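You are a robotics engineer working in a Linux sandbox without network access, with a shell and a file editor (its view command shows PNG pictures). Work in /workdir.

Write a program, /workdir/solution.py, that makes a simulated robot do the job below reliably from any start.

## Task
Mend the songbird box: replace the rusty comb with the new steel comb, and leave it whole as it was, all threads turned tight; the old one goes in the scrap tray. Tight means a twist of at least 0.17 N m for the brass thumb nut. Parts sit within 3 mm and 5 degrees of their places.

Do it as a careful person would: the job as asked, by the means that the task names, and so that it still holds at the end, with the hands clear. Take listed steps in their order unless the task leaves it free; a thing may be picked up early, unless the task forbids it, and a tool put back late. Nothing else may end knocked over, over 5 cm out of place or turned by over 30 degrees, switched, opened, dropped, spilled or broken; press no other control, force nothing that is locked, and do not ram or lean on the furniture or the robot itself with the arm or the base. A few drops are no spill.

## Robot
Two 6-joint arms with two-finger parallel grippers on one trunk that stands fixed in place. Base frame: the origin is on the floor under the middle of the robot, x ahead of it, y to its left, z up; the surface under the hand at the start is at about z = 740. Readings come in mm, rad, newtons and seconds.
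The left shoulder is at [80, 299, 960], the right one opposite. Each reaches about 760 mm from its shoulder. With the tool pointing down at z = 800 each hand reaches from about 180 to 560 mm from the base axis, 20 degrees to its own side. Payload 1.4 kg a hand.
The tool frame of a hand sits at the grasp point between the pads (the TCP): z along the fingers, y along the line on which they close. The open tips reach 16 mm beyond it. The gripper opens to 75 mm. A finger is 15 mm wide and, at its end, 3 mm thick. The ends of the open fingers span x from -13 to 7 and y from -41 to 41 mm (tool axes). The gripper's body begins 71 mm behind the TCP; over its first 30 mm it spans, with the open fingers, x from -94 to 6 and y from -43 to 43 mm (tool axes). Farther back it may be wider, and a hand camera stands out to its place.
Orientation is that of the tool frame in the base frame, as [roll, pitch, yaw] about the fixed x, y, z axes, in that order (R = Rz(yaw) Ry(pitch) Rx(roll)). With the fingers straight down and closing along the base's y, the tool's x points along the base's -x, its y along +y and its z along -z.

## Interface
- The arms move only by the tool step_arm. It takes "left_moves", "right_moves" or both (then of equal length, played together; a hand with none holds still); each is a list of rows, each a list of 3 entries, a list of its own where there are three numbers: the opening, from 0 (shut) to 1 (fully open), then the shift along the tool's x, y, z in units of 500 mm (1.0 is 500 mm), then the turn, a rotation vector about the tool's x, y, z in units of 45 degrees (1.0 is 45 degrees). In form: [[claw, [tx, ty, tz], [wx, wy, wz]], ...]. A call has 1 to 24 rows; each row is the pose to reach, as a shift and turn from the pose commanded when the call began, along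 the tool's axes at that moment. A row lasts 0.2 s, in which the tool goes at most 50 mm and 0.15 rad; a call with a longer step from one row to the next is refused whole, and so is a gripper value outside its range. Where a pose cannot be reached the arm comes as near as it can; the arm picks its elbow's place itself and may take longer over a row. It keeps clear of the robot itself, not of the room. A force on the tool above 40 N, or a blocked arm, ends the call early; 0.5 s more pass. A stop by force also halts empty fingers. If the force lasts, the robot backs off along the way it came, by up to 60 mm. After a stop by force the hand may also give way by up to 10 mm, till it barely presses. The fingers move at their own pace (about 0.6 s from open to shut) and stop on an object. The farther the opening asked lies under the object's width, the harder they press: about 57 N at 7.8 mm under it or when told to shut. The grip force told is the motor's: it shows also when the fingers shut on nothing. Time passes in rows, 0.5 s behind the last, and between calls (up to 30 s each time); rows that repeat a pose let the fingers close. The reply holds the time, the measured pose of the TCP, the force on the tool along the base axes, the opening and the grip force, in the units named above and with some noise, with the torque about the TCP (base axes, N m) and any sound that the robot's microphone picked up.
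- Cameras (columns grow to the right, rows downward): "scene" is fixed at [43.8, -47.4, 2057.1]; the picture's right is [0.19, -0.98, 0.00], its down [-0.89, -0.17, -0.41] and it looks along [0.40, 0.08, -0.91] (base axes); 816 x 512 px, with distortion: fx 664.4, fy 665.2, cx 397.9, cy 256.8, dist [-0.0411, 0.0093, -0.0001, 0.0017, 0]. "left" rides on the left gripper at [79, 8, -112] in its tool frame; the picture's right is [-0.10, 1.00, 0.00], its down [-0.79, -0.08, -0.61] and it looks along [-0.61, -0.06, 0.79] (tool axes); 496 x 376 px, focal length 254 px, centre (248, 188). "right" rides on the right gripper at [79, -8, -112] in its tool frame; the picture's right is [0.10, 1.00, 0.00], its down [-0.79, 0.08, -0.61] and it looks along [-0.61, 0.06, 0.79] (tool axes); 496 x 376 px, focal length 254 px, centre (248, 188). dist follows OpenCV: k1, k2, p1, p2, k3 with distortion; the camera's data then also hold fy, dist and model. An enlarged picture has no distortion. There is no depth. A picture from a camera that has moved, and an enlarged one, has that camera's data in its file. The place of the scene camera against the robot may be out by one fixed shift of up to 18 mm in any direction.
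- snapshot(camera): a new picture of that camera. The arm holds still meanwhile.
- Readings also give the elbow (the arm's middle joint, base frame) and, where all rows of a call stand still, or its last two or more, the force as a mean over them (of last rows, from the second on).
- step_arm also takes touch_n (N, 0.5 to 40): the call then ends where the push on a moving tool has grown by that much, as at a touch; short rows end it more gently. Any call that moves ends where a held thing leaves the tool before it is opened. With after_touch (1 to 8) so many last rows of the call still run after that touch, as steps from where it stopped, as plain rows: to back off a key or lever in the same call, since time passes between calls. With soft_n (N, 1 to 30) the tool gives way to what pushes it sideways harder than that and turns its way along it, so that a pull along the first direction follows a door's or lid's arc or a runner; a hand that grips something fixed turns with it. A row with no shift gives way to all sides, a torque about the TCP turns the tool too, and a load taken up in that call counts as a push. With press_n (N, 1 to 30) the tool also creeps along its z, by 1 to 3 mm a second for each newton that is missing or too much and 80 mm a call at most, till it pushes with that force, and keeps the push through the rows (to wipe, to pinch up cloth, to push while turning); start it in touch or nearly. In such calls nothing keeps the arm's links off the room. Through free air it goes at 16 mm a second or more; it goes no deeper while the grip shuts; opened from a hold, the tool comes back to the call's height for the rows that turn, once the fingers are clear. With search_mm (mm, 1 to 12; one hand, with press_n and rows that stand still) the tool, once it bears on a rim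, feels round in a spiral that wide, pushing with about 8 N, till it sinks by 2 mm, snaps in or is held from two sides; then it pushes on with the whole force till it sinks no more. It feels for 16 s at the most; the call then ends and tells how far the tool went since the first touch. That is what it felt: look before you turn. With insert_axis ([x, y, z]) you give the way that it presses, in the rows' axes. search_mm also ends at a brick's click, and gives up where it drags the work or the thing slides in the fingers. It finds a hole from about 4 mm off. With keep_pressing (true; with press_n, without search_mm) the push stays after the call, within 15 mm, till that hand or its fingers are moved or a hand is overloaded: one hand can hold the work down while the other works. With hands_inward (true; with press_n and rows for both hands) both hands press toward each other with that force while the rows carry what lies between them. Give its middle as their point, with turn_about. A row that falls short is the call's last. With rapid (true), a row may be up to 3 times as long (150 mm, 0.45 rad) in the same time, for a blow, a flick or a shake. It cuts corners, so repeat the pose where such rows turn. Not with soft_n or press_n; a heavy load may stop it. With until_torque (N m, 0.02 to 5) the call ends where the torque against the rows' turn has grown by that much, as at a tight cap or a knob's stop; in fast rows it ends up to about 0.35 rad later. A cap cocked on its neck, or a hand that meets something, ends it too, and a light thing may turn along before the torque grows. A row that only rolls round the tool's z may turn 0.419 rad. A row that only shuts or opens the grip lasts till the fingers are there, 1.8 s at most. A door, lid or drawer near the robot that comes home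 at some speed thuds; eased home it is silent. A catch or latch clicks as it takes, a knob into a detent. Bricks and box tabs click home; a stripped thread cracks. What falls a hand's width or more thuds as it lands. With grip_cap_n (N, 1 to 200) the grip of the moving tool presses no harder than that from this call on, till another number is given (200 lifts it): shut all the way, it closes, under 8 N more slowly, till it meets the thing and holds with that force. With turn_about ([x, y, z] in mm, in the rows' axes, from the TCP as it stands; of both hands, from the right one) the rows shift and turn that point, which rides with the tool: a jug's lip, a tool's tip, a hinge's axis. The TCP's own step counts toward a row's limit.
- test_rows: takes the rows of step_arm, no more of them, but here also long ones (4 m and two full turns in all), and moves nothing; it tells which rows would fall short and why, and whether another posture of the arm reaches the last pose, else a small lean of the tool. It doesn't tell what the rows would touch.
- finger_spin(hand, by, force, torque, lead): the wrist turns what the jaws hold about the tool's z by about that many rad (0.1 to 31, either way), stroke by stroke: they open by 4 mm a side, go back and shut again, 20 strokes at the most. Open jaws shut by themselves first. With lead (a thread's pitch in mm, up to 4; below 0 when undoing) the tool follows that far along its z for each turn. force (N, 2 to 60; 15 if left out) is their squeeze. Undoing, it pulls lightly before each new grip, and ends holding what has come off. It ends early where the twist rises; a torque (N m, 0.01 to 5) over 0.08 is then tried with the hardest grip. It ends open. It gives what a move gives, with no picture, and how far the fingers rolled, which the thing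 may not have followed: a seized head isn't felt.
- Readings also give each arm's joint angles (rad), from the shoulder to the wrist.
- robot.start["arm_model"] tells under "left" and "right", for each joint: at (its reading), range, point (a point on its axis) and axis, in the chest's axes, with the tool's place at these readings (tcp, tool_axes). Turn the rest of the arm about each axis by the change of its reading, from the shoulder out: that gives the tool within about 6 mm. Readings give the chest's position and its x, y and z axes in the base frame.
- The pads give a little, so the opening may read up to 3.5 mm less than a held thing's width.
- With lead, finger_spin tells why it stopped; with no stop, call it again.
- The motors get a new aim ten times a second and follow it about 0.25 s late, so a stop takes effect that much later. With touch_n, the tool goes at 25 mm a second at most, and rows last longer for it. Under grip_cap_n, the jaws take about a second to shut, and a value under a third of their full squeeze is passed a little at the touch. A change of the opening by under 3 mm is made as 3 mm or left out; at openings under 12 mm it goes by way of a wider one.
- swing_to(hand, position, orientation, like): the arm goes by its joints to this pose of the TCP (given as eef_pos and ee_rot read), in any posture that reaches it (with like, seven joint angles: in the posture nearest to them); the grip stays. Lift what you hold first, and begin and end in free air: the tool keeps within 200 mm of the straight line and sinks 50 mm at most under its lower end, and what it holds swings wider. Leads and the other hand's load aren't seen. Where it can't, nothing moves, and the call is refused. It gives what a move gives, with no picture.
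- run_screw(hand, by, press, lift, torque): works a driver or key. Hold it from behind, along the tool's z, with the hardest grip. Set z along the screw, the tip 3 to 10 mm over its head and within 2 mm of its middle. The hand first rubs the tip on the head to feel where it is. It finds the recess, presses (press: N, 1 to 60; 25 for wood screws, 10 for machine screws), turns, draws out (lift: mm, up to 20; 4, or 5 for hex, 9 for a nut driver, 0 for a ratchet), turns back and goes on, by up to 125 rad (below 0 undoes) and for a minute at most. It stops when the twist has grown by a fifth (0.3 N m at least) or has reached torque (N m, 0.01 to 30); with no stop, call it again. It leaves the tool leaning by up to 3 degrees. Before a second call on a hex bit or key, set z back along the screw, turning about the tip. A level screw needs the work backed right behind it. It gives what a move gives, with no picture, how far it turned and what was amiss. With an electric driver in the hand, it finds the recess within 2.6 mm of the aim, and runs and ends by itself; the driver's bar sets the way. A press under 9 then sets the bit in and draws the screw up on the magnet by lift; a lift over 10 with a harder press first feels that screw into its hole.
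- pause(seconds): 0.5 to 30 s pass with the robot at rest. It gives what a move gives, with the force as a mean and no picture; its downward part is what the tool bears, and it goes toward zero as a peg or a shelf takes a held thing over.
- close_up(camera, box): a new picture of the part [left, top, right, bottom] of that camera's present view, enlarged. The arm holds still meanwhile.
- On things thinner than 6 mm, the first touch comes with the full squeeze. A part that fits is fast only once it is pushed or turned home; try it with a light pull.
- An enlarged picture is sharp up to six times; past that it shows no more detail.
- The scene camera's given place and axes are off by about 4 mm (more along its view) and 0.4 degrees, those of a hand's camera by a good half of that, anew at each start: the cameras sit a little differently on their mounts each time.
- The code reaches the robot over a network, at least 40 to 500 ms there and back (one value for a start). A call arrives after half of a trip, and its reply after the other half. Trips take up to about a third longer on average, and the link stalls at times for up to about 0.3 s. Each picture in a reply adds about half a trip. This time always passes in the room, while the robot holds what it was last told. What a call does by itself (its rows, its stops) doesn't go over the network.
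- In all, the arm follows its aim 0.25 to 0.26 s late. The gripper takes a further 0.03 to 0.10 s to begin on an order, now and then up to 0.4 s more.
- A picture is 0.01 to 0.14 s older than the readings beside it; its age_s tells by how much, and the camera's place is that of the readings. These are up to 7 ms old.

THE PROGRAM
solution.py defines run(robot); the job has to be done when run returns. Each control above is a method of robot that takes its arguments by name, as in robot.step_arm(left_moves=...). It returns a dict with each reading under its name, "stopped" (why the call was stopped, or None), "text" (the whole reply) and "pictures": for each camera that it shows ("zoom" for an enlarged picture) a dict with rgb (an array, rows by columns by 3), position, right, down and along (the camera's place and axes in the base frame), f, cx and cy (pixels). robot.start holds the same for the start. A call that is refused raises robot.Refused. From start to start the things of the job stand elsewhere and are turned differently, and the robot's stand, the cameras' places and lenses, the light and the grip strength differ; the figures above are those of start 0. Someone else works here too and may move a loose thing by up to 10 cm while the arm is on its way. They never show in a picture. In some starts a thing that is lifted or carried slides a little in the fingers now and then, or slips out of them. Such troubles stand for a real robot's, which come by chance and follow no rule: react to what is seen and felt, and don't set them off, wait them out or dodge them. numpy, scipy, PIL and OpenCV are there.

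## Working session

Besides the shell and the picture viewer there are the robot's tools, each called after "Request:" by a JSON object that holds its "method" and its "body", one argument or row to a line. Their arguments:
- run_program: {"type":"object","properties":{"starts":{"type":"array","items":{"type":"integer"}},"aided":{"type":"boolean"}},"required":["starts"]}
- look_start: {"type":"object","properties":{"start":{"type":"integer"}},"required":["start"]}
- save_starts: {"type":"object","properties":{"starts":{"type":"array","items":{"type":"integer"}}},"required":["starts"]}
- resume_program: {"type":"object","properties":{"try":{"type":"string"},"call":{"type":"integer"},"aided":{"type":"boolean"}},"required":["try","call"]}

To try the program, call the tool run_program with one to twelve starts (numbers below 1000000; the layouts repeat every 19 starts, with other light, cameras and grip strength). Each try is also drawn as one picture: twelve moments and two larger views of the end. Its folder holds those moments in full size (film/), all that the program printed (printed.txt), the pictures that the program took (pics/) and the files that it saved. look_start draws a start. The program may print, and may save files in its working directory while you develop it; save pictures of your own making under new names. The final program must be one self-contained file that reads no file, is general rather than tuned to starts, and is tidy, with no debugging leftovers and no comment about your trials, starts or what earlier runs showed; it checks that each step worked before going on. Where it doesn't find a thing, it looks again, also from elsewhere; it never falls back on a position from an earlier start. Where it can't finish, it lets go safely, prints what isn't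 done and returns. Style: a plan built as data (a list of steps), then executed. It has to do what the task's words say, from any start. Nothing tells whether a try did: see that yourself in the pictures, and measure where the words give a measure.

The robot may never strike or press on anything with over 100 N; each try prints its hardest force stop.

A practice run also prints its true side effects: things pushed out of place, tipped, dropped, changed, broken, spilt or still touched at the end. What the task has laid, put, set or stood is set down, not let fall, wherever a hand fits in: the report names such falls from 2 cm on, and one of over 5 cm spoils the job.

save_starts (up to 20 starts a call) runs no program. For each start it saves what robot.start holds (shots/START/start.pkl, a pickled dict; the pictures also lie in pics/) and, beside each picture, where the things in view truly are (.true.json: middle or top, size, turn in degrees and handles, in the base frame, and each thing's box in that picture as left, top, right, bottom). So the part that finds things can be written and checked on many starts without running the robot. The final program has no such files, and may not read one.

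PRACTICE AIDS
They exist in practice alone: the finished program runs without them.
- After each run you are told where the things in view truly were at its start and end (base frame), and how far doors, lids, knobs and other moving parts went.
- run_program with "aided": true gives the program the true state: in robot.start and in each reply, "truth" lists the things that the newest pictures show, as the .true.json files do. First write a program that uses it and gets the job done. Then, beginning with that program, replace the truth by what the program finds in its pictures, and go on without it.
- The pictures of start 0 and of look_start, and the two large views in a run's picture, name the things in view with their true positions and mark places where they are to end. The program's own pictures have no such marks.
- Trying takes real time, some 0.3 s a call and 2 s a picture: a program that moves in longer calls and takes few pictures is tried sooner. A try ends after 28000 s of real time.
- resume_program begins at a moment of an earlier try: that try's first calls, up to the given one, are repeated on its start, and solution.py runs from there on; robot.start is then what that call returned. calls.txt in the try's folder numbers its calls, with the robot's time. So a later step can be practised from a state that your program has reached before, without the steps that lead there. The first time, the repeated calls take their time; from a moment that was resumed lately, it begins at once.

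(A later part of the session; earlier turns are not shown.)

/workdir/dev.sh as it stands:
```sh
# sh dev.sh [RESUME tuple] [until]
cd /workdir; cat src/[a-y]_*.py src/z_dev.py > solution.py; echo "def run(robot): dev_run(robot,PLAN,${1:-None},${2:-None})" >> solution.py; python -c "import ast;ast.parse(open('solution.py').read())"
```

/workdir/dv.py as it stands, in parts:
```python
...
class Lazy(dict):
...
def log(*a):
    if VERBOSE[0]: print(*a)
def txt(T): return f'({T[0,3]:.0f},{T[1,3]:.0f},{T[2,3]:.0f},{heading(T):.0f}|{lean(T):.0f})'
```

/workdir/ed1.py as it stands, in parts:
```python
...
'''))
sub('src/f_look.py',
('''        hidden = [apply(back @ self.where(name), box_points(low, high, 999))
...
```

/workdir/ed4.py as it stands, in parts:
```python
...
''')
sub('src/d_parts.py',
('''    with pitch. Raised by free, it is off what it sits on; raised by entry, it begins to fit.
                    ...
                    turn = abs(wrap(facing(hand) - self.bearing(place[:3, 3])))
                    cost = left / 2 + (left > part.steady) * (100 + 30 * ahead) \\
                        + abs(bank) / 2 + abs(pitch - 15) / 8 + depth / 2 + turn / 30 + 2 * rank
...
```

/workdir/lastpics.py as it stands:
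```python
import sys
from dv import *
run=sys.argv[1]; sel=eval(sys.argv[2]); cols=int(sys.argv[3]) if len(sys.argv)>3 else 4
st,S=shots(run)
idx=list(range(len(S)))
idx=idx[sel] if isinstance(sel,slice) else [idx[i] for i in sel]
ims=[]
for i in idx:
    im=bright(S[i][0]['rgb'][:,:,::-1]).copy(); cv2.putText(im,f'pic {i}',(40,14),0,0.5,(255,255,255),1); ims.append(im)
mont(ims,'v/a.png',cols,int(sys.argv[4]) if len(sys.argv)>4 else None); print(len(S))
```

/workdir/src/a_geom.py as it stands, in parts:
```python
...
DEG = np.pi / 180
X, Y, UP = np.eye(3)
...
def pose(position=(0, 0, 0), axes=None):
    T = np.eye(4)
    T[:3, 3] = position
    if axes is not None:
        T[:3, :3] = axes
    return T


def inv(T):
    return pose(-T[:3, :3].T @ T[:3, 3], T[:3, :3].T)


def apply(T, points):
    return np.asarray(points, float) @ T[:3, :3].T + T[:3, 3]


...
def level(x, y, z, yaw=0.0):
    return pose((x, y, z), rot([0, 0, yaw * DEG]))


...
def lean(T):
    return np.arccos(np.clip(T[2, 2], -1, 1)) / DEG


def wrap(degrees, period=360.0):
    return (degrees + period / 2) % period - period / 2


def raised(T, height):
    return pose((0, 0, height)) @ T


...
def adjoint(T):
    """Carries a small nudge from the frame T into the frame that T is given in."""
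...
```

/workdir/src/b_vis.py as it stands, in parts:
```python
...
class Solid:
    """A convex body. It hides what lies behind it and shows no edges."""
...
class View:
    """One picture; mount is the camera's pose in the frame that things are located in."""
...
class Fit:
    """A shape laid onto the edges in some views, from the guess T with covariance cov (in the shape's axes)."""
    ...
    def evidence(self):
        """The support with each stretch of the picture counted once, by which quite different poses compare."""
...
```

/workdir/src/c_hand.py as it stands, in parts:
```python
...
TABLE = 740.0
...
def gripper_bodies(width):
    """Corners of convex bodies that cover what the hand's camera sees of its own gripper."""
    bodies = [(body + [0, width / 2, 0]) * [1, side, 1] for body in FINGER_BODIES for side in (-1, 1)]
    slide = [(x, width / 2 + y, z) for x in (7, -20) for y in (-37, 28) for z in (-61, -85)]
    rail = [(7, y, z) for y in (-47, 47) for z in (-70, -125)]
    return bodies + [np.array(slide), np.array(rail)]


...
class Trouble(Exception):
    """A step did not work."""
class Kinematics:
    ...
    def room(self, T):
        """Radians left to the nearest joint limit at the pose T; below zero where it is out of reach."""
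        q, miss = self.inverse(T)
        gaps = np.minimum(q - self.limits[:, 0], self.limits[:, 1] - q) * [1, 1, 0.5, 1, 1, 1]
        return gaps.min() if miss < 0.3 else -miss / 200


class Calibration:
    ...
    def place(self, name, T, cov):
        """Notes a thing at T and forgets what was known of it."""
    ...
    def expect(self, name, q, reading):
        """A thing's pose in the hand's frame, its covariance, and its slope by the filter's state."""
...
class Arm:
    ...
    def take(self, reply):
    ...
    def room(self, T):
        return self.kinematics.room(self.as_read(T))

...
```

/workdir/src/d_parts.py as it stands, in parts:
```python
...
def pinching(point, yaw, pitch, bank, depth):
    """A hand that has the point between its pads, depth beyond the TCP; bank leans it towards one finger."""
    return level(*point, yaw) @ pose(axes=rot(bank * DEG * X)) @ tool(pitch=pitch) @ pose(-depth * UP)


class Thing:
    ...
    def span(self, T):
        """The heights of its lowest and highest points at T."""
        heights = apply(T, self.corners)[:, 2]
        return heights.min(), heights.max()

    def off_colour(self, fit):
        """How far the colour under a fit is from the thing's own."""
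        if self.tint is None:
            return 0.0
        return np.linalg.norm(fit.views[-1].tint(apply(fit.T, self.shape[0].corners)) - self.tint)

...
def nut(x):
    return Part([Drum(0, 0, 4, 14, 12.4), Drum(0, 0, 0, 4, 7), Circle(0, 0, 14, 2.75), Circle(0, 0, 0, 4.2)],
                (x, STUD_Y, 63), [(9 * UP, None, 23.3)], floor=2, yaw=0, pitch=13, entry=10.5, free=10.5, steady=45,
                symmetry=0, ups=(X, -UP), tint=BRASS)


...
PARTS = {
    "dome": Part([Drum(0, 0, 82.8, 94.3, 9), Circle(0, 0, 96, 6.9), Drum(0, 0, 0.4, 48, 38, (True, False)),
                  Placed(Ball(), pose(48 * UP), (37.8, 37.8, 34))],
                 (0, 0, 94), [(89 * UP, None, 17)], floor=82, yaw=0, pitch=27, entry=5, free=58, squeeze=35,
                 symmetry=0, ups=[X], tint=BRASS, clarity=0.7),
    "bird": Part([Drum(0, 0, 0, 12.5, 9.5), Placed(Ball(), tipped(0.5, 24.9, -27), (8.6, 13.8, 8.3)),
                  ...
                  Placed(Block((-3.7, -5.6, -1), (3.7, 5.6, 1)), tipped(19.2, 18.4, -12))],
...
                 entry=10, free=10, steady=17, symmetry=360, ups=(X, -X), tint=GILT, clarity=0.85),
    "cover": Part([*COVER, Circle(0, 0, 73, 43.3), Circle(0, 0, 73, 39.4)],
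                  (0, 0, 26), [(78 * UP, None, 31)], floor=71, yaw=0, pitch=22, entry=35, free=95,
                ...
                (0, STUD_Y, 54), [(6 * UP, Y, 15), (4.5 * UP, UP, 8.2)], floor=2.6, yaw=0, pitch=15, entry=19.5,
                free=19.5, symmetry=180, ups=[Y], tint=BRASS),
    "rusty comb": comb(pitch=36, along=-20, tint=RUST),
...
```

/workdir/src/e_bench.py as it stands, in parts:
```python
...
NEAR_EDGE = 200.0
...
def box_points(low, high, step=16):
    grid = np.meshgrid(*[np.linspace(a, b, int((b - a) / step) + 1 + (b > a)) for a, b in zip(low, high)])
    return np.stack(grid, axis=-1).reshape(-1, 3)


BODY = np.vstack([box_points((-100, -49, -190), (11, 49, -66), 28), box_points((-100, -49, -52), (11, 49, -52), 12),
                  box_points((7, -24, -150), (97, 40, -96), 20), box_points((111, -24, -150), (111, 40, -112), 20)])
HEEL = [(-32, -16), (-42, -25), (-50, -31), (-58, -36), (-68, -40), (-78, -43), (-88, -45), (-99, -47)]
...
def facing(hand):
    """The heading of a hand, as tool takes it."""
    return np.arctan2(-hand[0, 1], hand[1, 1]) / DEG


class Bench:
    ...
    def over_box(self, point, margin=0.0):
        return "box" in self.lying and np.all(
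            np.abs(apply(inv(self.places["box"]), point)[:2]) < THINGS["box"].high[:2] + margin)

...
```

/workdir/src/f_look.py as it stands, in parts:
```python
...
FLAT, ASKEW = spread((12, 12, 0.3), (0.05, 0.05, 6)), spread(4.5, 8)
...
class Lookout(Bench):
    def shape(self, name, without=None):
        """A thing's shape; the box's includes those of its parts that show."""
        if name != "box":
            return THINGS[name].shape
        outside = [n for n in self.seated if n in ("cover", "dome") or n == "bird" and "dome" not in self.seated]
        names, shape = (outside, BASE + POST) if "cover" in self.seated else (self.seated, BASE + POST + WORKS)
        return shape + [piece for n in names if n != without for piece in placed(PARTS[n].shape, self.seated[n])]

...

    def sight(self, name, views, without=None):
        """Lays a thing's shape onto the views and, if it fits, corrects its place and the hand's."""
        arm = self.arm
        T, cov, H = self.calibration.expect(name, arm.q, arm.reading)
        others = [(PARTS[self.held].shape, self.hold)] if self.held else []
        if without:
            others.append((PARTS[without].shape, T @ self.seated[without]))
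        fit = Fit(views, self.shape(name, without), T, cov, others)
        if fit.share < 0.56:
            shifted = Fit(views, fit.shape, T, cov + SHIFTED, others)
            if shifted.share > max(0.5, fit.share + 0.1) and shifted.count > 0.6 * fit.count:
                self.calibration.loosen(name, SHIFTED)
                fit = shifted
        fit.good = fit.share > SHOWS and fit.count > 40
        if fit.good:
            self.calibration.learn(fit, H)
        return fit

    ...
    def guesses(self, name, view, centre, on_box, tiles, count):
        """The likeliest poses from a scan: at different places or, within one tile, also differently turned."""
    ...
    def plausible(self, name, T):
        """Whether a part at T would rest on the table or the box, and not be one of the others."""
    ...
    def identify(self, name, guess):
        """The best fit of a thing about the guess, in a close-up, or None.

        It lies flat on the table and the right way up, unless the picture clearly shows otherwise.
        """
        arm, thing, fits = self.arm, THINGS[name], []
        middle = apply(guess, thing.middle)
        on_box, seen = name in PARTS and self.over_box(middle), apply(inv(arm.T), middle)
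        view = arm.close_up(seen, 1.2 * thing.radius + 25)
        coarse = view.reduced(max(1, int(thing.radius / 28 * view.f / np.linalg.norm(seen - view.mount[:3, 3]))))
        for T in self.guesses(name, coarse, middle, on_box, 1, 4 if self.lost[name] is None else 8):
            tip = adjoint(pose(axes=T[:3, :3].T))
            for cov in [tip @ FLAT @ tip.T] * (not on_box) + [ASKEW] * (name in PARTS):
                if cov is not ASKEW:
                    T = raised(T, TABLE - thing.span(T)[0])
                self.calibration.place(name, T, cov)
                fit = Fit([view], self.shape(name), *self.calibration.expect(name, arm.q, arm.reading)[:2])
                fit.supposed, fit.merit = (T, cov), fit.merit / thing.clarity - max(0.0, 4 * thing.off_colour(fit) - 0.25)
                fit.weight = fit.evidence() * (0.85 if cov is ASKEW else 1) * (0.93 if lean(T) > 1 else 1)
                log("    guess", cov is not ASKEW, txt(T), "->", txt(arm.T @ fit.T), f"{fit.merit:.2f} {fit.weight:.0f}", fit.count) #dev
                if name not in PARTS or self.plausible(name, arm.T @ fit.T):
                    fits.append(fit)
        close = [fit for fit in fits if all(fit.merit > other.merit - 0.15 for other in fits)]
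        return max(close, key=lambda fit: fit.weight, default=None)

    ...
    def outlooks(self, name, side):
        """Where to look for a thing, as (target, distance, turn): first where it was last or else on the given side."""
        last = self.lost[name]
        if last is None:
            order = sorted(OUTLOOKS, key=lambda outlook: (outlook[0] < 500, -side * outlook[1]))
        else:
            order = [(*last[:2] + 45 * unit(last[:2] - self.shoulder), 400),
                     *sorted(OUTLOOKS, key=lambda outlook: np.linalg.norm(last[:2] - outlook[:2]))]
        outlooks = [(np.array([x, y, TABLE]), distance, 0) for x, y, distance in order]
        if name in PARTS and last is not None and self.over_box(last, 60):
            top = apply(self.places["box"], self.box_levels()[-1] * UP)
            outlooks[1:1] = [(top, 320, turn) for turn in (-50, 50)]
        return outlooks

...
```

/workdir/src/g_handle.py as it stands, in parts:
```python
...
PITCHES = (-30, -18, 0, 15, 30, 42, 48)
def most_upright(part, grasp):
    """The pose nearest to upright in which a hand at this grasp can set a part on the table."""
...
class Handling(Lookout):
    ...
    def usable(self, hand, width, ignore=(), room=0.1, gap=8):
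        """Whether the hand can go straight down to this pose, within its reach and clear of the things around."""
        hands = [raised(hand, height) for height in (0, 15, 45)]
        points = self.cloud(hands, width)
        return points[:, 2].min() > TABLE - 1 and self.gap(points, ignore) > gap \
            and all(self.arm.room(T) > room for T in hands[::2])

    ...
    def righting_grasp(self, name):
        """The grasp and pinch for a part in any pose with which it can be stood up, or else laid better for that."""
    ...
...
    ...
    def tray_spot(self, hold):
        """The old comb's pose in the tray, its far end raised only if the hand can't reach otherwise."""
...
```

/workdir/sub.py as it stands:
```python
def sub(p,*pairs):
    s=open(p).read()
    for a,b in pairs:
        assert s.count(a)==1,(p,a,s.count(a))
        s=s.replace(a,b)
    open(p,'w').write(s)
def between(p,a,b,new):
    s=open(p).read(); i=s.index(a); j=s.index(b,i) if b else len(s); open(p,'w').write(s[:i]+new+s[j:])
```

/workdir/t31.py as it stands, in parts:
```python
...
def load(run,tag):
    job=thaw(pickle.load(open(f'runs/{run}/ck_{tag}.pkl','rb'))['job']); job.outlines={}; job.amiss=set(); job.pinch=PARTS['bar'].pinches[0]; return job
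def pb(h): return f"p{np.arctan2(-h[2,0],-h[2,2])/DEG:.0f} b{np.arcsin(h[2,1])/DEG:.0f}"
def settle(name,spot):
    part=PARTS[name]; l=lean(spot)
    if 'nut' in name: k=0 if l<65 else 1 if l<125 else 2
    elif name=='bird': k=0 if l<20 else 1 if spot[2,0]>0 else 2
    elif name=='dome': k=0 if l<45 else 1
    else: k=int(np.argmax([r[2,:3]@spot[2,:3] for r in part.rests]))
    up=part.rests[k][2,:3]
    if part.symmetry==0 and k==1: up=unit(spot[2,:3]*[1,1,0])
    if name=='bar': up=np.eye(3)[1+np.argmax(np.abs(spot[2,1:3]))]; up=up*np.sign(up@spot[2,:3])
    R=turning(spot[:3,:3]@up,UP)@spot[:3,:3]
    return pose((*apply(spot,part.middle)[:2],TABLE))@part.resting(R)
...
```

```bash
cd /workdir && cat > ed5.py <<'EOF'
from sub import *
between('src/g_handle.py','    def parking(self, grasp=None):','    def tray_spot(self, hold):','''    def parking(self, wish=None):
        """A free spot for the held part, near the box and out of the hand's way; if it can, it allows the grasp wish.

        A part that can't be stood upright as it is held is laid with its top towards the hand that takes it next.
        """
        part, lanes, grasp = PARTS[self.held], self.lanes(), inv(self.hold)
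        body, rest, options = box_points(part.low, part.high, 25), most_upright(part, grasp), []
        if lean(rest) > part.steady:
            wish = inv(rest) @ pinching(10 * UP, np.arctan2(*-rest[1::-1, 2]) / DEG, PITCHES[-1], 0, 8)
        hands = [grasp] + ([] if wish is None else [wish])
        for x, y, turn in itertools.product(range(270, 471, 25), range(-60, 571, 30), range(-90, 91, 30)):
            point = np.array([x, y, TABLE])
            bearing = self.bearing(point)
            spot = level(*point, bearing + turn - facing(rest @ grasp)) @ rest
            turns = [abs(wrap(facing(spot @ hand) - bearing)) for hand in hands]
            if all(np.linalg.norm(point - other) > 40 + part.radius for other in self.shunned):
                far = np.linalg.norm(point[:2] - self.places["box"][:2, 3]) + max(0, 340 - x)
                options.append((far + turns[0] + 1.5 * sum(turns[1:]), len(options), spot, turns))
        for count, margin in itertools.product(range(len(hands), 0, -1), (45, 25, 10)):
            for _, _, spot, turns in sorted(options):
                points = apply(spot, body)
                if max(turns[:count]) < 100 and points[:, 0].min() > NEAR_EDGE and self.gap(points) > margin \\
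                        and part.gap(spot, lanes) > margin * 0.6 \\
                        and all(self.usable(raised(spot @ hand, 6 * (lean(rest) > 1)), self.pinch.width + 13, room=0.15,
                                            gap=margin * 0.6) for hand in hands[:count]):
                    return spot
        raise Trouble(f"there is no room to put the {self.held} down")

''')
EOF
python ed5.py && sh dev.sh && (timeout 550 python t31.py "far nut" 13 14 w > o1.txt 2>&1 &) ; timeout 550 python t31.py bird 16 14 > o2.txt 2>&1; sleep 3; cut -c1-200 o1.txt | tail -15; cut -c1-260 o2.txt
```

```text
ok  (371,356,752,162|90) gap 26 [90 w23 p15 b-0 f-28 0s -> 57 p48 b0 (342,335) 5s] pick
ok  (384,0,754,0|180) gap 34 [180 w23 p30 b0 f41 0s -> 112 p-38 b0 (467,516) 2s] [90 w23 p48 b0 f91 0s -> 8 p-34 b0 (470,509) 2s] pick
ok  (421,-33,752,91|90) gap 25 [90 w23 p-0 b15 f-45 0s -> 42 p48 b-0 (392,-57) 1s] pick
ok  (457,-46,752,104|90) gap 21 [90 w23 p0 b30 f-34 1s -> 42 p48 b-0 (415,1) 0s] pick
ok  (518,-31,752,-35|90) gap 26 [90 w23 p42 b-0 f1 0s -> 14 p-34 b0 (369,-31) 2s] pick
ok  (365,18,752,90|90) gap 65 [90 w23 p-18 b-0 f-46 0s -> 24 p48 b-0 (418,28) 1s] pick
ok  (265,11,752,-80|90) gap 91 [90 w23 p48 b0 f-27 0s -> 8 p-34 b-0 (394,59) 1s] pick
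ok  (410,88,754,0|180) gap 11 [180 w23 p-18 b0 f-29 0s -> 114 p48 b0 (389,-32) 5s] [90 w23 p0 b0 f60 0s -> 42 p48 b0 (391,-59) 0s] pick
ok  (303,-180,752,-158|90) gap 138 [90 w23 p-30 b-15 f84 0s -> 12 p48 b0 (344,-59) 0s] pick
ok  (254,324,754,0|180) gap 79 [180 w23 p-30 b-0 f-3 0s -> 102 p48 b-0 (341,336) 5s] [90 w23 p-18 b-0 f-59 0s -> 24 p48 b-0 (343,332) 0s] pick
ok  (321,-60,752,115|90) gap 44 [90 w23 p-0 b-0 f-11 0s -> 42 p48 b-0 (269,245) 1s] pick
ok  (416,-111,752,109|90) gap 76 [90 w23 p30 b-0 f-22 1s -> 72 p48 b-0 (391,-5) 5s] [90 w23 p-30 b-0 f89 0s -> 12 p48 b-0 (394,-59) 0s] pick
ok  (385,61,754,0|180) gap 43 [180 w23 p30 b0 f30 0s -> 112 p-38 b0 (473,534) 3s] [90 w23 p48 b0 f-91 0s -> 8 p-34 b0 (419,29) 1s] pick
ok  (469,-117,754,0|180) gap 76 [180 w23 p30 b-0 f-6 0s -> 112 p-38 b-0 (271,396) 3s] [90 w23 p48 b-0 f62 0s -> 8 p-34 b-0 (369,-31) 2s] pick
14 of 14
ok  (349,261,749,162|90) gap 25 [90 w18 p30 b-0 f-11 1s -> 72 p48 b0 (342,260) 7s] [90 w18 p15 b15 f118 0s -> 39 p-36 b-0 (343,166) 1s] [90 w18 p48 b-0 f-50 0s -> 12 p-30 b-0 (342,175) 0s] pick
ok  (435,237,750,118|90) gap 18 [90 w18 p48 b0 f-53 0s -> 12 p-30 b-0 (372,275) 1s] pick
ok  (415,269,749,91|90) gap 41 [90 w18 p15 b0 f98 0s -> 41 p-34 b-0 (380,310) 2s] [90 w18 p48 b0 f58 0s -> 12 p-30 b-0 (400,302) 1s] pick
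ok  (363,267,749,104|90) gap 34 [90 w18 p-0 b0 f111 0s -> 56 p-34 b-0 (376,437) 3s] [90 w18 p48 b0 f58 0s -> 12 p-30 b0 (351,330) 1s] pick
ok  (435,255,749,-35|90) gap 27 [90 w18 p48 b-0 f-29 0s -> 12 p-30 b-0 (400,302) 1s] pick
ok  (353,253,749,90|90) gap 49 [90 w18 p-0 b0 f101 0s -> 56 p-34 b0 (403,406) 3s] [90 w18 p48 b-0 f58 0s -> 12 p-30 b-0 (376,330) 1s] pick
ok  (418,309,749,166|90) gap 20 [90 w18 p15 b-15 f-16 1s -> 57 p48 b0 (391,288) 9s] [90 w18 p-0 b0 f122 0s -> 56 p-34 b0 (330,344) 4s] [90 w18 p48 b0 f58 0s -> 12 p-30 b-0 (399,244) 1s] pick
ok  (315,181,749,-80|90) gap 53 [90 w18 p48 b0 f-57 0s -> 12 p-30 b-0 (450,302) 1s] pick
ok  (388,257,750,44|90) gap 60 [90 w18 p-30 b-15 f-127 1s -> 84 p-36 b-0 (356,258) 2s] [90 w18 p48 b0 f57 0s -> 12 p-30 b-0 (395,246) 1s] pick
ok  (315,316,749,150|90) gap 59 [90 w18 p-0 b-0 f-33 1s -> 42 p48 b-0 (344,254) 7s] [90 w18 p15 b15 f118 0s -> 39 p-36 b-0 (343,166) 1s] [90 w18 p48 b-0 f-50 0s -> 12 p-30 b-0 (342,175) 0s] pick
ok  (359,186,749,-158|90) gap 41 [90 w18 p15 b-0 f43 1s -> 57 p48 b0 (369,228) 8s] [90 w18 p15 b15 f118 0s -> 39 p-36 b-0 (356,279) 2s] [90 w18 p48 b0 f65 0s -> 12 p-30 b-0 (375,268) 1s] pick
ok  (424,211,749,33|90) gap 22 [90 w18 p30 b0 f48 0s -> 28 p-32 b0 (378,307) 2s] [90 w18 p48 b0 f58 0s -> 12 p-30 b0 (400,302) 1s] pick
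ok  (299,260,750,4|90) gap 56 [90 w18 p-0 b0 f13 1s -> 42 p48 b0 (336,281) 7s] [90 w18 p0 b0 f117 0s -> 56 p-34 b0 (369,438) 3s] [90 w18 p48 b0 f58 0s -> 12 p-30 b-0 (346,336) 1s] pick
ok  (398,274,749,115|90) gap 41 [90 w18 p-0 b0 f120 0s -> 56 p-34 b-0 (355,344) 3s] [90 w18 p48 b-0 f58 0s -> 12 p-30 b0 (400,302) 1s] pick
14 of 14
```

```bash
cd /workdir && cat > ed6.py <<'EOF'
from sub import *
sub('src/d_parts.py',('''[(9 * UP, None, 23.3)], floor=2, yaw=0, pitch=13, entry=10.5, free=10.5, steady=45,
                symmetry=0''','''[(z * UP, None, 23.3) for z in (9, 6)], floor=2, yaw=0, pitch=13,
                entry=10.5, free=10.5, steady=45, symmetry=0'''))
sub('src/g_handle.py',('''cost = left / 2 + (left > part.steady) * (100 + 30 * ahead) \\''','''cost = (left / 2 if left < part.steady else left + 100 + 30 * ahead) \\'''))
sub('t31.py',("k=0 if l<65 else 1 if l<125 else 2","k=0 if l<65 else 1 if l<110 else 2"))
EOF
python ed6.py && sh dev.sh && (timeout 550 sh -c 'python t31.py "far nut" 13 10 w; python t31.py dome 17 5; python t31.py cover 15 5' > o1.txt 2>&1 &) ; timeout 550 sh -c 'python t31.py bar 12 5; python t31.py "steel comb" 11 8' > o2.txt 2>&1; sleep 20; cut -c1-260 o1.txt o2.txt
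```

```text
ok  (371,356,752,162|90) gap 26 [90 w23 p-0 b-0 f-28 0s -> 42 p48 b0 (342,334) 0s] pick
ok  (384,0,754,0|180) gap 34 [180 w23 p48 b0 f41 0s -> 96 p-36 b0 (467,516) 2s] [90 w23 p48 b0 f91 0s -> 8 p-34 b0 (470,509) 2s] pick
ok  (421,-33,752,91|90) gap 25 [90 w23 p-0 b15 f-45 1s -> 42 p48 b-0 (392,-57) 0s] pick
ok  (457,-46,752,104|90) gap 21 [90 w23 p0 b30 f-34 1s -> 42 p48 b-0 (415,1) 0s] pick
ok  (518,-31,752,-35|90) gap 26 [90 w23 p42 b-0 f1 0s -> 14 p-34 b0 (369,-31) 2s] pick
ok  (365,18,752,90|90) gap 65 [90 w23 p-18 b-0 f-46 0s -> 24 p48 b-0 (418,28) 1s] pick
ok  (265,11,752,-80|90) gap 91 [90 w23 p48 b0 f-27 0s -> 8 p-34 b-0 (394,59) 1s] pick
ok  (410,88,754,0|180) gap 11 [180 w23 p-18 b0 f-29 1s -> 114 p48 b0 (389,-32) 5s] [180 w23 p48 b-0 f15 0s -> 96 p-36 b0 (473,474) 3s] [90 w23 p48 b0 f-91 0s -> 8 p-34 b0 (394,-1) 1s] pick
ok  (303,-180,752,-158|90) gap 138 [90 w23 p-30 b-15 f84 0s -> 12 p48 b0 (344,-59) 0s] pick
ok  (254,324,754,0|180) gap 79 [180 w23 p48 b-0 f74 0s -> 96 p-36 b-0 (271,397) 2s] [90 w23 p48 b-0 f62 0s -> 8 p-34 b-0 (320,361) 1s] pick
10 of 10
ok  (403,407,778,-128|90) gap 52 [90 w17 p0 b-0 f28 1s -> 42 p48 b0 (392,23) 1s] pick
ok  (347,94,778,-28|90) gap 84 [90 w17 p15 b-30 f10 1s -> 27 p-48 b0 (332,72) 1s] pick
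ok  (406,149,778,18|90) gap 58 [90 w17 p15 b0 f53 0s -> 27 p-48 b0 (361,130) 1s] pick
ok  (379,159,778,14|90) gap 36 [90 w17 p15 b0 f49 0s -> 27 p-48 b0 (309,131) 1s] pick
ok  (358,101,778,-71|90) gap 82 [90 w17 p42 b0 f-48 0s -> 0 p-48 b-0 (370,150) 1s] pick
5 of 5
BAD (328,-6,793,162|90) gap 55 the cover lies where the fingers can't take it
BAD (357,385,822,118|90) gap 87 the cover lies where the fingers can't take it
ok  (379,471,793,91|90) gap 108 [90 w31 p48 b0 f76 0s -> 0 p-42 b0 (470,390) 1s] pick
ok  (351,497,793,104|90) gap 116 [90 w31 p48 b-0 f84 0s -> 0 p-42 b-0 (470,420) 1s] pick
ok  (492,396,793,-35|90) gap 55 [90 w31 p48 b-0 f-57 0s -> 0 p-42 b-0 (445,390) 1s] pick
3 of 5
ok  (410,562,748,-128|90) gap 78 [90 w8 p15 b0 f15 0s -> 42 p0 b48 (271,237) 4s] pick
ok  (230,271,748,-28|90) gap 32 [90 w8 p-18 b-0 f-16 0s -> 42 p-0 b-48 (368,572) 8s] pick
ok  (277,20,748,18|90) gap 67 [90 w8 p0 b-0 f70 0s -> 42 p-0 b-48 (318,572) 8s] pick
ok  (378,-56,748,14|90) gap 34 [90 w8 p15 b-0 f62 0s -> 42 p-0 b-48 (271,-57) 7s] pick
ok  (331,-9,748,-71|90) gap 81 [90 w8 p15 b-0 f-22 0s -> 42 p-0 b-48 (343,542) 10s] pick
5 of 5
ok  (616,479,753,0|180) gap 128 [180 w40 p48 b-0 f-38 0s -> 84 p-48 b0 (282,426) 1s] pick
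ok  (590,383,749,118|90) gap 113 [90 w12 p15 b-0 f-71 0s -> 42 p0 b-48 (365,-1) 4s] pick
BAD (579,435,753,0|180) gap 114 [180 w40 p42 b0 f78 0s -> 90 p-48 b0 (281,262) 14s] [180 w40 p30 b0 f91 0s -> 102 p-48 b0 (258,265) 13s] [180 w40 p30 b-0 f91 0s -> 102 p-48 b-0 (281,262) 13s] [180 w40 p30 b0 f91 0s -> 102 p-48 b0 (258,265) 13s] [180 w40 p30 b0
ok  (536,394,753,0|180) gap 67 [180 w40 p48 b-0 f-88 0s -> 84 p-48 b-0 (382,91) 16s] pick
BAD (713,464,753,0|180) gap 171 the steel comb lies where the fingers can't take it
ok  (555,393,753,0|180) gap 53 [180 w40 p30 b-0 f80 0s -> 102 p-48 b0 (258,455) 2s] [180 w40 p48 b0 f61 0s -> 84 p-48 b-0 (258,455) 2s] pick
ok  (672,412,753,0|180) gap 138 [180 w40 p48 b-0 f-25 0s -> 84 p-48 b-0 (358,-4) 10s] pick
ok  (600,288,753,0|180) gap 13 [180 w40 p48 b0 f-79 0s -> 84 p-48 b-0 (483,479) 2s] pick
6 of 8
```

```bash
cd /workdir && cat > t32.py <<'EOF'
from t31 import *
job=load('026_start126',13); arm=job.arm
print(job.shoulder, arm.kinematics.limits.T)
for p,b in ((48,0),(58,0),(66,0),(-36,0),(-48,0),(-58,0),(0,48),(0,-48)):
    print(p,b,[f"{r}:{max(arm.room(pinching(np.r_[job.shoulder+r*np.array([np.cos(-.5),np.sin(-.5)]),775],-.5/DEG+t,p,b,8)) for t in (0,)):.2f}" for r in range(200,521,40)])
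EOF
python t32.py
```

```text
[ 60.2 300. ] [[-2.55 -1.51  0.25 -1.51  0.06 -2.03]
 [ 2.99  2.03  3.02  1.51  3.08  2.03]]
48 0 ['200:-0.19', '240:-0.07', '280:0.03', '320:0.11', '360:0.19', '400:0.28', '440:0.36', '480:0.45', '520:0.55']
58 0 ['200:-0.33', '240:-0.20', '280:-0.05', '320:0.05', '360:0.13', '400:0.21', '440:0.29', '480:0.38', '520:0.47']
66 0 ['200:-0.44', '240:-0.29', '280:-0.16', '320:-0.05', '360:0.01', '400:0.18', '440:0.26', '480:0.34', '520:0.43']
-36 0 ['200:0.39', '240:0.27', '280:0.12', '320:-0.03', '360:-0.14', '400:-0.25', '440:-0.36', '480:-0.48', '520:-0.60']
-48 0 ['200:0.18', '240:0.03', '280:-0.09', '320:-0.20', '360:-0.31', '400:-0.42', '440:-0.53', '480:-0.65', '520:-0.77']
-58 0 ['200:-0.00', '240:-0.12', '280:-0.24', '320:-0.35', '360:-0.46', '400:-0.57', '440:-0.68', '480:-0.79', '520:-0.91']
0 48 ['200:0.42', '240:0.50', '280:0.58', '320:0.55', '360:0.45', '400:0.33', '440:0.14', '480:-0.07', '520:-0.18']
0 -48 ['200:0.42', '240:0.50', '280:0.58', '320:0.54', '360:0.45', '400:0.33', '440:0.13', '480:-0.07', '520:-0.18']
```

```bash
cd /workdir
python - <<'EOF'
from sub import *
sub('src/d_parts.py',('''free=19.5, symmetry=180''','''free=19.5, steady=50, symmetry=180'''))
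EOF
grep -n "" runs/028_start1/dbg.txt | sed -n '/fall bird/,$p' | grep -v "guess" | cut -c1-210 | head -90
```

```text
150:== step 5 at call 68 real 165s cpu 24s: fall bird ('box', -25, 35, 150) None 0
151:#69 24r  t=128 p=[528.2, 139.8, 948.3] F=[5.1, -1.6, 2.0] Tz=0.05 w=30.9 
152:#70 3r  t=129 p=[532.4, 143.4, 948.5] F=[-4.7, -0.3, -1.3] Tz=-0.01 w=30.9 
153:  sight box fit13 pic[41, 42] share=0.54 n=1373 d=[-0.03 -7.64  1.1  -0.21 -0.46 -0.68]
154:#73 5r  t=132 p=[531.9, 138.8, 915.1] F=[1.5, 0.4, -0.1] Tz=0.03 w=30.9 
155:  sight box fit14 pic[43, 44] share=0.54 n=1518 d=[-2.8   1.87 -0.05  0.16  0.1   0.06]
156:#76 8r  t=136 p=[527.1, 140.5, 872.3] F=[2.4, 0.3, 0.5] Tz=0.0 w=30.9 
157:  sight box fit15 pic[45, 46] share=0.54 n=1491 d=[ 1.26  0.88 -0.3   0.03 -0.28  0.15]
158:#79 2r  t=139 p=[528.4, 140.0, 874.1] F=[1.6, -0.8, 0.5] Tz=-0.01 w=30.9 
159:#80 3r  t=141 p=[529.0, 139.9, 874.3] F=[-0.9, 0.0, -0.1] Tz=0.01 w=17.6 
160:#81 5r  t=143 p=[528.9, 140.7, 875.1] F=[-3.1, 0.0, -4.8] Tz=0.0 w=17.6 
161:#82 5r  t=144 p=[528.6, 140.8, 875.6] F=[-6.1, 0.8, -7.2] Tz=-0.01 w=17.6 
162:#83 5r  t=146 p=[528.4, 141.3, 876.1] F=[-5.1, 0.0, -10.0] Tz=0.01 w=17.6 
163:#84 5r  t=148 p=[528.2, 141.0, 876.6] F=[-0.7, -0.3, -10.1] Tz=-0.04 w=17.6 
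164:#85 4r  t=149 p=[531.8, 139.9, 917.1] F=[0.9, -0.8, -2.9] Tz=0.0 w=17.8 heard: pop
165:#86 2r  t=151 p=[529.8, 140.8, 915.8] F=[-3.3, 1.3, -2.0] Tz=0.0 w=17.6 
166:  inspect bird fit16 pic[47] share=0.57 n=245 d=[ 0.19  0.13 -0.29 -1.57 -2.1   0.09]
167:#88 13r  t=155 p=[504.9, 167.7, 904.8] F=[1.4, -1.2, 0.4] Tz=0.01 w=17.8 
168:#89 3r  t=156 p=[504.8, 167.7, 904.7] F=[-0.8, 0.2, -0.2] Tz=-0.01 w=31.9 
169:#90 3r  t=158 p=[504.9, 167.9, 904.7] F=[-0.5, 0.3, -0.4] Tz=0.04 w=0.0 
170:!! TROUBLE fall bird ('box', -25, 35, 150) None 0 the bird slipped out of the fingers
171:== step 5r90 at call 90 real 230s cpu 27s: recover
172:#91 2r  t=159 p=[504.9, 167.9, 904.6] F=[0.0, -0.3, 0.2] Tz=0.0 w=0.0 
173:#92 3r  t=160 p=[504.9, 167.9, 904.6] F=[0.0, -0.2, 0.0] Tz=-0.01 w=28.0 
174:#93 9r  t=163 p=[504.2, 167.4, 962.5] F=[-0.1, 0.1, -0.6] Tz=-0.03 w=28.0 
175:#94 5r  t=165 p=[511.1, 159.9, 960.3] F=[-3.9, 1.6, -1.7] Tz=-0.02 w=28.0 
176:    grain 0.019 of 2
177:  sight box fit17 pic[48, 50] share=0.55 n=1006 d=[-0.8  -0.28 -0.77 -0.17 -0.12 -0.27]
178:    gauge bird share 0.18 n 392 [  0.5    1.85  -0.44  -0.57  -2.05 -11.4 ]
179:#98 15r  t=171 p=[396.3, 213.7, 955.2] F=[2.3, -0.9, 1.4] Tz=-0.06 w=0.0 
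276:#106 21r  t=198 p=[507.5, 230.9, 1001.8] F=[-2.8, -0.6, -1.3] Tz=0.05 w=0.0 
341:#114 16r  t=219 p=[507.1, 169.5, 938.5] F=[0.4, 0.0, 1.1] Tz=0.0 w=0.0 
350:#116 8r  t=223 p=[442.6, 92.2, 995.2] F=[-0.9, 0.7, -1.9] Tz=-0.06 w=0.0 
383:    grain 0.020 of 2
424:#125 8r  t=243 p=[508.6, 165.5, 944.0] F=[-1.4, 0.0, 0.7] Tz=0.03 w=0.0 
433:#127 17r  t=249 p=[350.4, 273.7, 1008.9] F=[1.9, -0.9, 1.4] Tz=0.05 w=0.0 
530:#135 10r  t=273 p=[446.7, 265.5, 912.4] F=[-0.4, -0.6, -0.1] Tz=0.02 w=0.0 
627:#143 10r  t=298 p=[298.6, 252.8, 966.9] F=[3.3, 0.3, 1.5] Tz=0.01 w=0.0 
724:#151 12r  t=327 p=[430.9, 88.5, 955.1] F=[-3.3, 1.8, -1.1] Tz=0.02 w=0.0 
821:#159 7r  t=351 p=[323.9, 69.9, 970.0] F=[1.4, -0.5, -0.2] Tz=-0.03 w=0.0 
918:#167 20r  t=379 p=[437.7, 416.9, 939.1] F=[-0.6, -0.2, 0.2] Tz=-0.01 w=0.0 
1015:#175 8r  t=406 p=[295.0, 415.9, 969.6] F=[0.9, -0.3, 1.0] Tz=-0.01 w=0.0 
1112:#183 8r  t=436 p=[325.3, 540.9, 960.7] F=[-2.8, -2.7, -1.7] Tz=0.0 w=0.0 
1209:!! TROUBLE fall bird ('box', -25, 35, 150) None 0 the bird is nowhere to be seen
1210:== step 5r190 at call 190 real 748s cpu 250s: recover
1211:#191 2r  t=461 p=[324.5, 541.2, 959.8] F=[0.6, 0.2, 0.7] Tz=0.03 w=0.0 
1212:#192 3r  t=463 p=[323.9, 540.8, 959.3] F=[1.8, 1.3, 0.6] Tz=-0.01 w=28.0 
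1213:#193 9r  t=466 p=[323.8, 540.7, 1019.0] F=[0.1, -1.1, -1.2] Tz=-0.01 w=28.0 
1214:#194 20r  t=470 p=[510.7, 162.0, 959.2] F=[-4.1, 0.8, -1.3] Tz=0.02 w=28.0 
1215:    grain 0.020 of 2
1216:  sight box fit18 pic[131, 133] share=0.57 n=1024 d=[ 0.24  0.3  -0.71 -0.13 -0.22 -0.17]
1217:    gauge bird share 0.16 n 384 [ 1.94  2.46 -2.08  2.41 -1.35 -7.89]
1218:#198 15r  t=476 p=[396.2, 214.9, 953.0] F=[3.6, -0.7, 0.7] Tz=-0.01 w=0.0 
1315:#206 21r  t=501 p=[508.5, 231.3, 1000.3] F=[-2.8, 0.3, -1.6] Tz=0.0 w=0.0 
1380:#214 16r  t=521 p=[507.5, 169.8, 938.7] F=[2.2, -1.1, 1.0] Tz=0.0 w=0.0 
1389:#216 8r  t=525 p=[444.0, 91.7, 996.5] F=[-0.4, 0.2, -1.5] Tz=0.0 w=0.0 
1414:    grain 0.021 of 2
1463:#225 8r  t=543 p=[512.3, 164.3, 946.1] F=[-0.4, 0.3, 1.2] Tz=0.02 w=0.0 
1472:#227 17r  t=549 p=[349.6, 274.8, 1008.3] F=[1.8, -1.0, 1.7] Tz=0.04 w=0.0 
1569:#235 10r  t=572 p=[444.3, 265.5, 912.0] F=[-2.2, 0.6, -0.3] Tz=-0.03 w=0.0 
1666:#243 9r  t=595 p=[298.9, 254.5, 968.2] F=[2.6, -0.0, 1.1] Tz=0.0 w=0.0 
1763:#251 12r  t=622 p=[431.3, 87.2, 956.8] F=[-3.6, 2.3, -1.3] Tz=-0.03 w=0.0 
1860:#259 7r  t=646 p=[324.1, 72.6, 967.4] F=[1.2, -0.8, -0.5] Tz=-0.01 w=0.0 
1957:#267 20r  t=673 p=[436.5, 416.9, 938.0] F=[1.0, 0.3, 0.2] Tz=-0.01 w=0.0 
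2054:#275 8r  t=698 p=[292.5, 417.8, 967.4] F=[2.4, 0.6, 0.8] Tz=0.04 w=0.0 
2151:#283 9r  t=727 p=[327.0, 538.7, 961.3] F=[-3.2, -2.7, -1.9] Tz=-0.02 w=0.0 
2248:#291 21r  t=756 p=[511.2, 165.2, 943.6] F=[-3.9, 1.3, -1.2] Tz=0.0 w=0.0 
2257:  sight bird fit19 pic[214] share=0.63 n=238 d=[-1.07  0.64 -1.06  1.18 -2.74 21.18]
2258:   BELIEF bird (514,169,845,16|88) TRUTH [('songbird box', [529.0, 140.0, 800.0], -90.0, 0), ('yellow bird', [542.0, 172.0, 845.0], -94.0, 89), ('songbird leaflet', [822.0, 211.0, 873.0], -91.0, 0)]
2259:!! TROUBLE fall bird ('box', -25, 35, 150) None 0 the bird lies where the fingers can't take it
2260:== step 5r292 at call 292 real 1221s cpu 465s: recover
2261:#293 2r  t=760 p=[511.7, 165.5, 944.7] F=[2.7, -0.6, 0.6] Tz=-0.01 w=0.0 
2262:#294 3r  t=762 p=[511.8, 165.0, 944.6] F=[1.9, -0.4, 0.7] Tz=0.05 w=28.0 
2263:#295 9r  t=764 p=[513.7, 165.3, 1006.4] F=[-3.3, 0.6, -1.6] Tz=0.03 w=28.0 
2264:#296 11r  t=767 p=[510.4, 160.1, 956.2] F=[2.4, -0.7, 0.4] Tz=0.01 w=28.0 
2265:  sight box fit20 pic[215, 216] share=0.56 n=1028 d=[ 0.35  0.76  0.01 -0.17 -0.17 -0.1 ]
2266:    gauge bird share 0.20 n 395 [ 0.9   0.7   0.94 -3.21  2.1   0.61]
2267:#299 14r  t=772 p=[407.8, 216.2, 953.5] F=[3.8, -1.1, 1.4] Tz=-0.03 w=0.0 
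2364:#307 21r  t=797 p=[508.9, 231.6, 1000.9] F=[-3.2, -0.6, -1.8] Tz=0.02 w=0.0 
2429:#315 16r  t=816 p=[507.6, 171.4, 940.2] F=[1.6, -0.6, 0.3] Tz=0.0 w=0.0 
2438:  sight bird fit21 pic[231] share=0.63 n=237 d=[-1.62 -0.92 -1.16  1.23 -2.59 21.22]
2439:   BELIEF bird (515,169,845,16|88) TRUTH [('songbird box', [529.0, 140.0, 800.0], -90.0, 0), ('yellow bird', [542.0, 172.0, 845.0], -94.0, 89), ('songbird leaflet', [822.0, 211.0, 873.0], -91.0, 0)]
2440:!! TROUBLE fall bird ('box', -25, 35, 150) None 0 the bird lies where the fingers can't take it
2441:== step 5r316 at call 316 real 1307s cpu 499s: recover
2442:#317 2r  t=820 p=[507.3, 172.6, 940.3] F=[-0.9, -0.4, -1.3] Tz=0.02 w=0.0 
2443:#318 3r  t=822 p=[508.0, 172.2, 942.1] F=[-1.1, 0.4, -0.3] Tz=0.02 w=28.0 
2444:#319 9r  t=824 p=[510.3, 171.5, 1003.5] F=[-2.6, 0.7, -1.0] Tz=-0.04 w=28.0 
2445:#320 10r  t=827 p=[509.8, 160.0, 956.6] F=[2.3, -0.8, 0.3] Tz=0.03 w=28.0 
2446:    grain 0.020 of 2
2447:  sight box fit22 pic[232, 234] share=0.57 n=1030 d=[ 0.19  0.47 -0.22 -0.08 -0.13 -0.13]
```

```bash
cd /workdir && sed -n '276,432p' runs/028_start1/dbg.txt | awk '/^#/||($(NF-2)>0.36)' | cut -c1-150; python lastpics.py 028_start1 "[59,60,66,67,68,76]" 3 520
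```

```text
#106 21r  t=198 p=[507.5, 230.9, 1001.8] F=[-2.8, -0.6, -1.3] Tz=0.05 w=0.0 
    guess False (514,170,844,-4|90) -> (512,172,844,15|89) 0.50 29 265
    guess False (515,167,844,4|90) -> (512,172,844,14|89) 0.47 28 254
    guess False (514,172,844,-11|90) -> (512,172,844,14|90) 0.54 29 236
#114 16r  t=219 p=[507.1, 169.5, 938.5] F=[0.4, 0.0, 1.1] Tz=0.0 w=0.0 
#116 8r  t=223 p=[442.6, 92.2, 995.2] F=[-0.9, 0.7, -1.9] Tz=-0.06 w=0.0 
    guess False (514,170,844,-4|90) -> (513,169,846,14|87) 0.39 27 247
#125 8r  t=243 p=[508.6, 165.5, 944.0] F=[-1.4, 0.0, 0.7] Tz=0.03 w=0.0 
399
```

View /workdir/v/a.png

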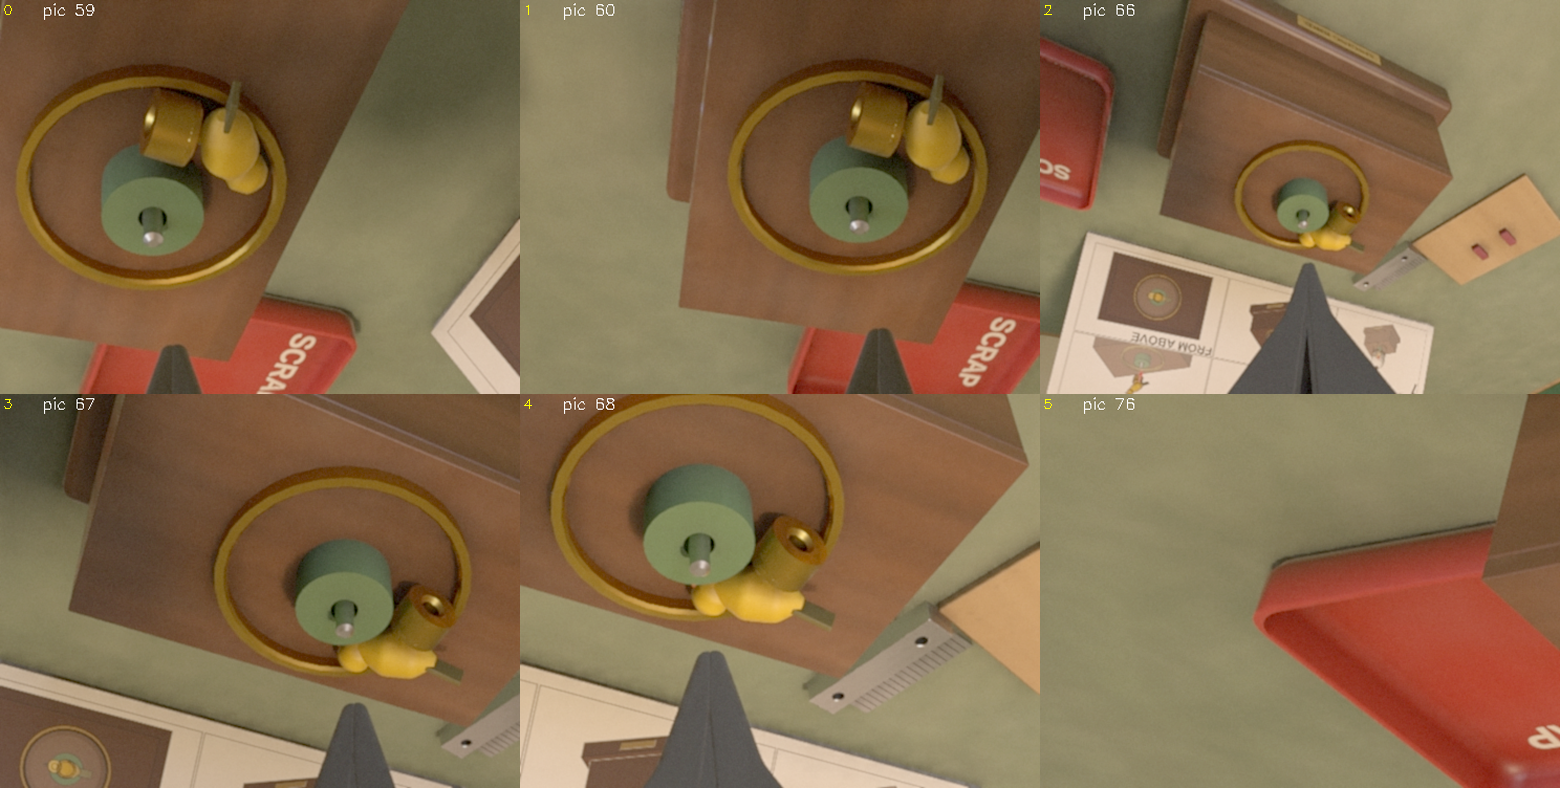

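```bash
cd /workdir && cat > ed7.py <<'EOF'
from sub import *
between('src/f_look.py','''        for T in self.guesses(name, coarse, middle''','''        close = [fit for fit in fits''','''        hypotheses = [(guess, ASKEW)] * (name in PARTS)
        for T in self.guesses(name, coarse, middle, on_box, 1, 4 if self.lost[name] is None else 8):
            tip = adjoint(pose(axes=T[:3, :3].T))
            hypotheses += [(raised(T, TABLE - thing.span(T)[0]), tip @ FLAT @ tip.T)] * (not on_box)
            hypotheses += [(T, ASKEW)] * (name in PARTS)
        for T, cov in hypotheses:
            self.calibration.place(name, T, cov)
            fit = Fit([view], self.shape(name), *self.calibration.expect(name, arm.q, arm.reading)[:2], self.screens(name))
            fit.supposed, fit.merit = (T, cov), fit.merit / thing.clarity - max(0.0, 4 * thing.off_colour(fit) - 0.25)
            fit.weight = fit.evidence() * (0.85 if cov is ASKEW else 1) * (0.93 if lean(T) > 1 else 1)
            log("    guess", cov is not ASKEW, txt(T), "->", txt(arm.T @ fit.T), f"{fit.merit:.2f} {fit.weight:.0f}", fit.count) #dev
            if name not in PARTS or self.plausible(name, arm.T @ fit.T):
                fits.append(fit)
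''')
sub('src/f_look.py',
('''    def sight(self, name, views, without=None):''','''    def screens(self, name):
        """What may hide a thing in the hand's pictures, as shapes with their poses: the held part and the box."""
        found = [(PARTS[self.held].shape, self.hold)] if self.held else []
        if name in PARTS and self.over_box(apply(self.places[name], PARTS[name].middle), 30):
            found.append((self.shape("box"), inv(self.arm.T) @ self.places["box"]))
        return found

    def sight(self, name, views, without=None):'''),
('''        others = [(PARTS[self.held].shape, self.hold)] if self.held else []
''','''        others = self.screens(name)
'''),
('''            outlooks[1:1] = [(top, 320, turn) for turn in (-50, 50)]''','''            at = 0 if self.over_box(last) else 1
            outlooks[at:at] = [(top, 320, turn) for turn in (-50, 50)]'''))
sub('src/d_parts.py',('''(0, 0, 111), [(z * UP, None, 17.8) for z in (7.5, 4, 1.5)], floor=2.8, yaw=-90, pitch=28,
                 entry=10,''','''(0, 0, 111), [*[(z * UP, None, 17.8) for z in (7.5, 4, 1.5)], ((0, -7.5, 20.9), UP, 40.5)],
                 floor=2.8, yaw=-90, pitch=28, entry=10,'''),(''' free=10, steady=17, symmetry=360, ups=(X, -X)''',''' free=10, steady=17,
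                 symmetry=360, ups=(X, -X)'''))
EOF
python ed7.py && sh dev.sh && cat > t33.py <<'EOF'
from t31 import *
import dv
S.log=print
run='028_start1'; name='bird'
L=pickle.load(open(f'runs/{run}/log.pkl','rb')); job=load(run,'5r90'); arm=job.arm; T=None
job.lost[name]=np.array([512,170,900.])
for i in range(91,127):
    n,kw,r,_=L[i]
    if n=='step_arm': arm.take(r)
    elif i in (108,115,118,126):
        p=dv.Lazy(r['pics']['zoom'],run=run); view=View(p,arm.mount,gripper_bodies(arm.width)); arm.close_up=lambda *a:view
        t=time.process_time(); print('call',i)
        f=job.identify(name,level(514,170,844,-4)@pose(axes=PARTS[name].rests[1][:3,:3]) if T is None else T)
        print('  =>',f and (txt(arm.T@f.T),round(f.merit,2)),f'{time.process_time()-t:.1f}s')
        if f and f.merit>.4: T=arm.T@f.T
job.lying.add(name); job.places[name]=T; job.lost={}
g,p=job.righting_grasp(name); print(p,pb(T@g),txt(T@g))
EOF
python - <<'EOF'
import pickle
L=pickle.load(open('/workdir/runs/028_start1/log.pkl','rb'))
print(L[108][0],{k:v for k,v in L[108][2]['pics']['zoom'].items() if k in('file','f')})
EOF
grep -n "file" src/z_dev.py dv.py t21.py | head
```

```text
snap {'f': 891.7}
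src/z_dev.py:31:    def log(s,*a): print(*a,file=s.f,flush=True)
dv.py:24:        return cv2.imread(f"/workdir/runs/{s['run']}/pics/{s['file']}")[:,:,::-1].copy()
dv.py:28:    files=sorted([f for f in os.listdir(f'/workdir/runs/{run}/pics') if f.endswith('.png')],key=lambda f:int(f.split('_')[0]))
dv.py:29:    for l,f in zip(snaps[::-1],files[::-1]):
dv.py:30:        for c in l[2]['pics']: l[2]['pics'][c]=Lazy(l[2]['pics'][c],run=run,file=f)
```

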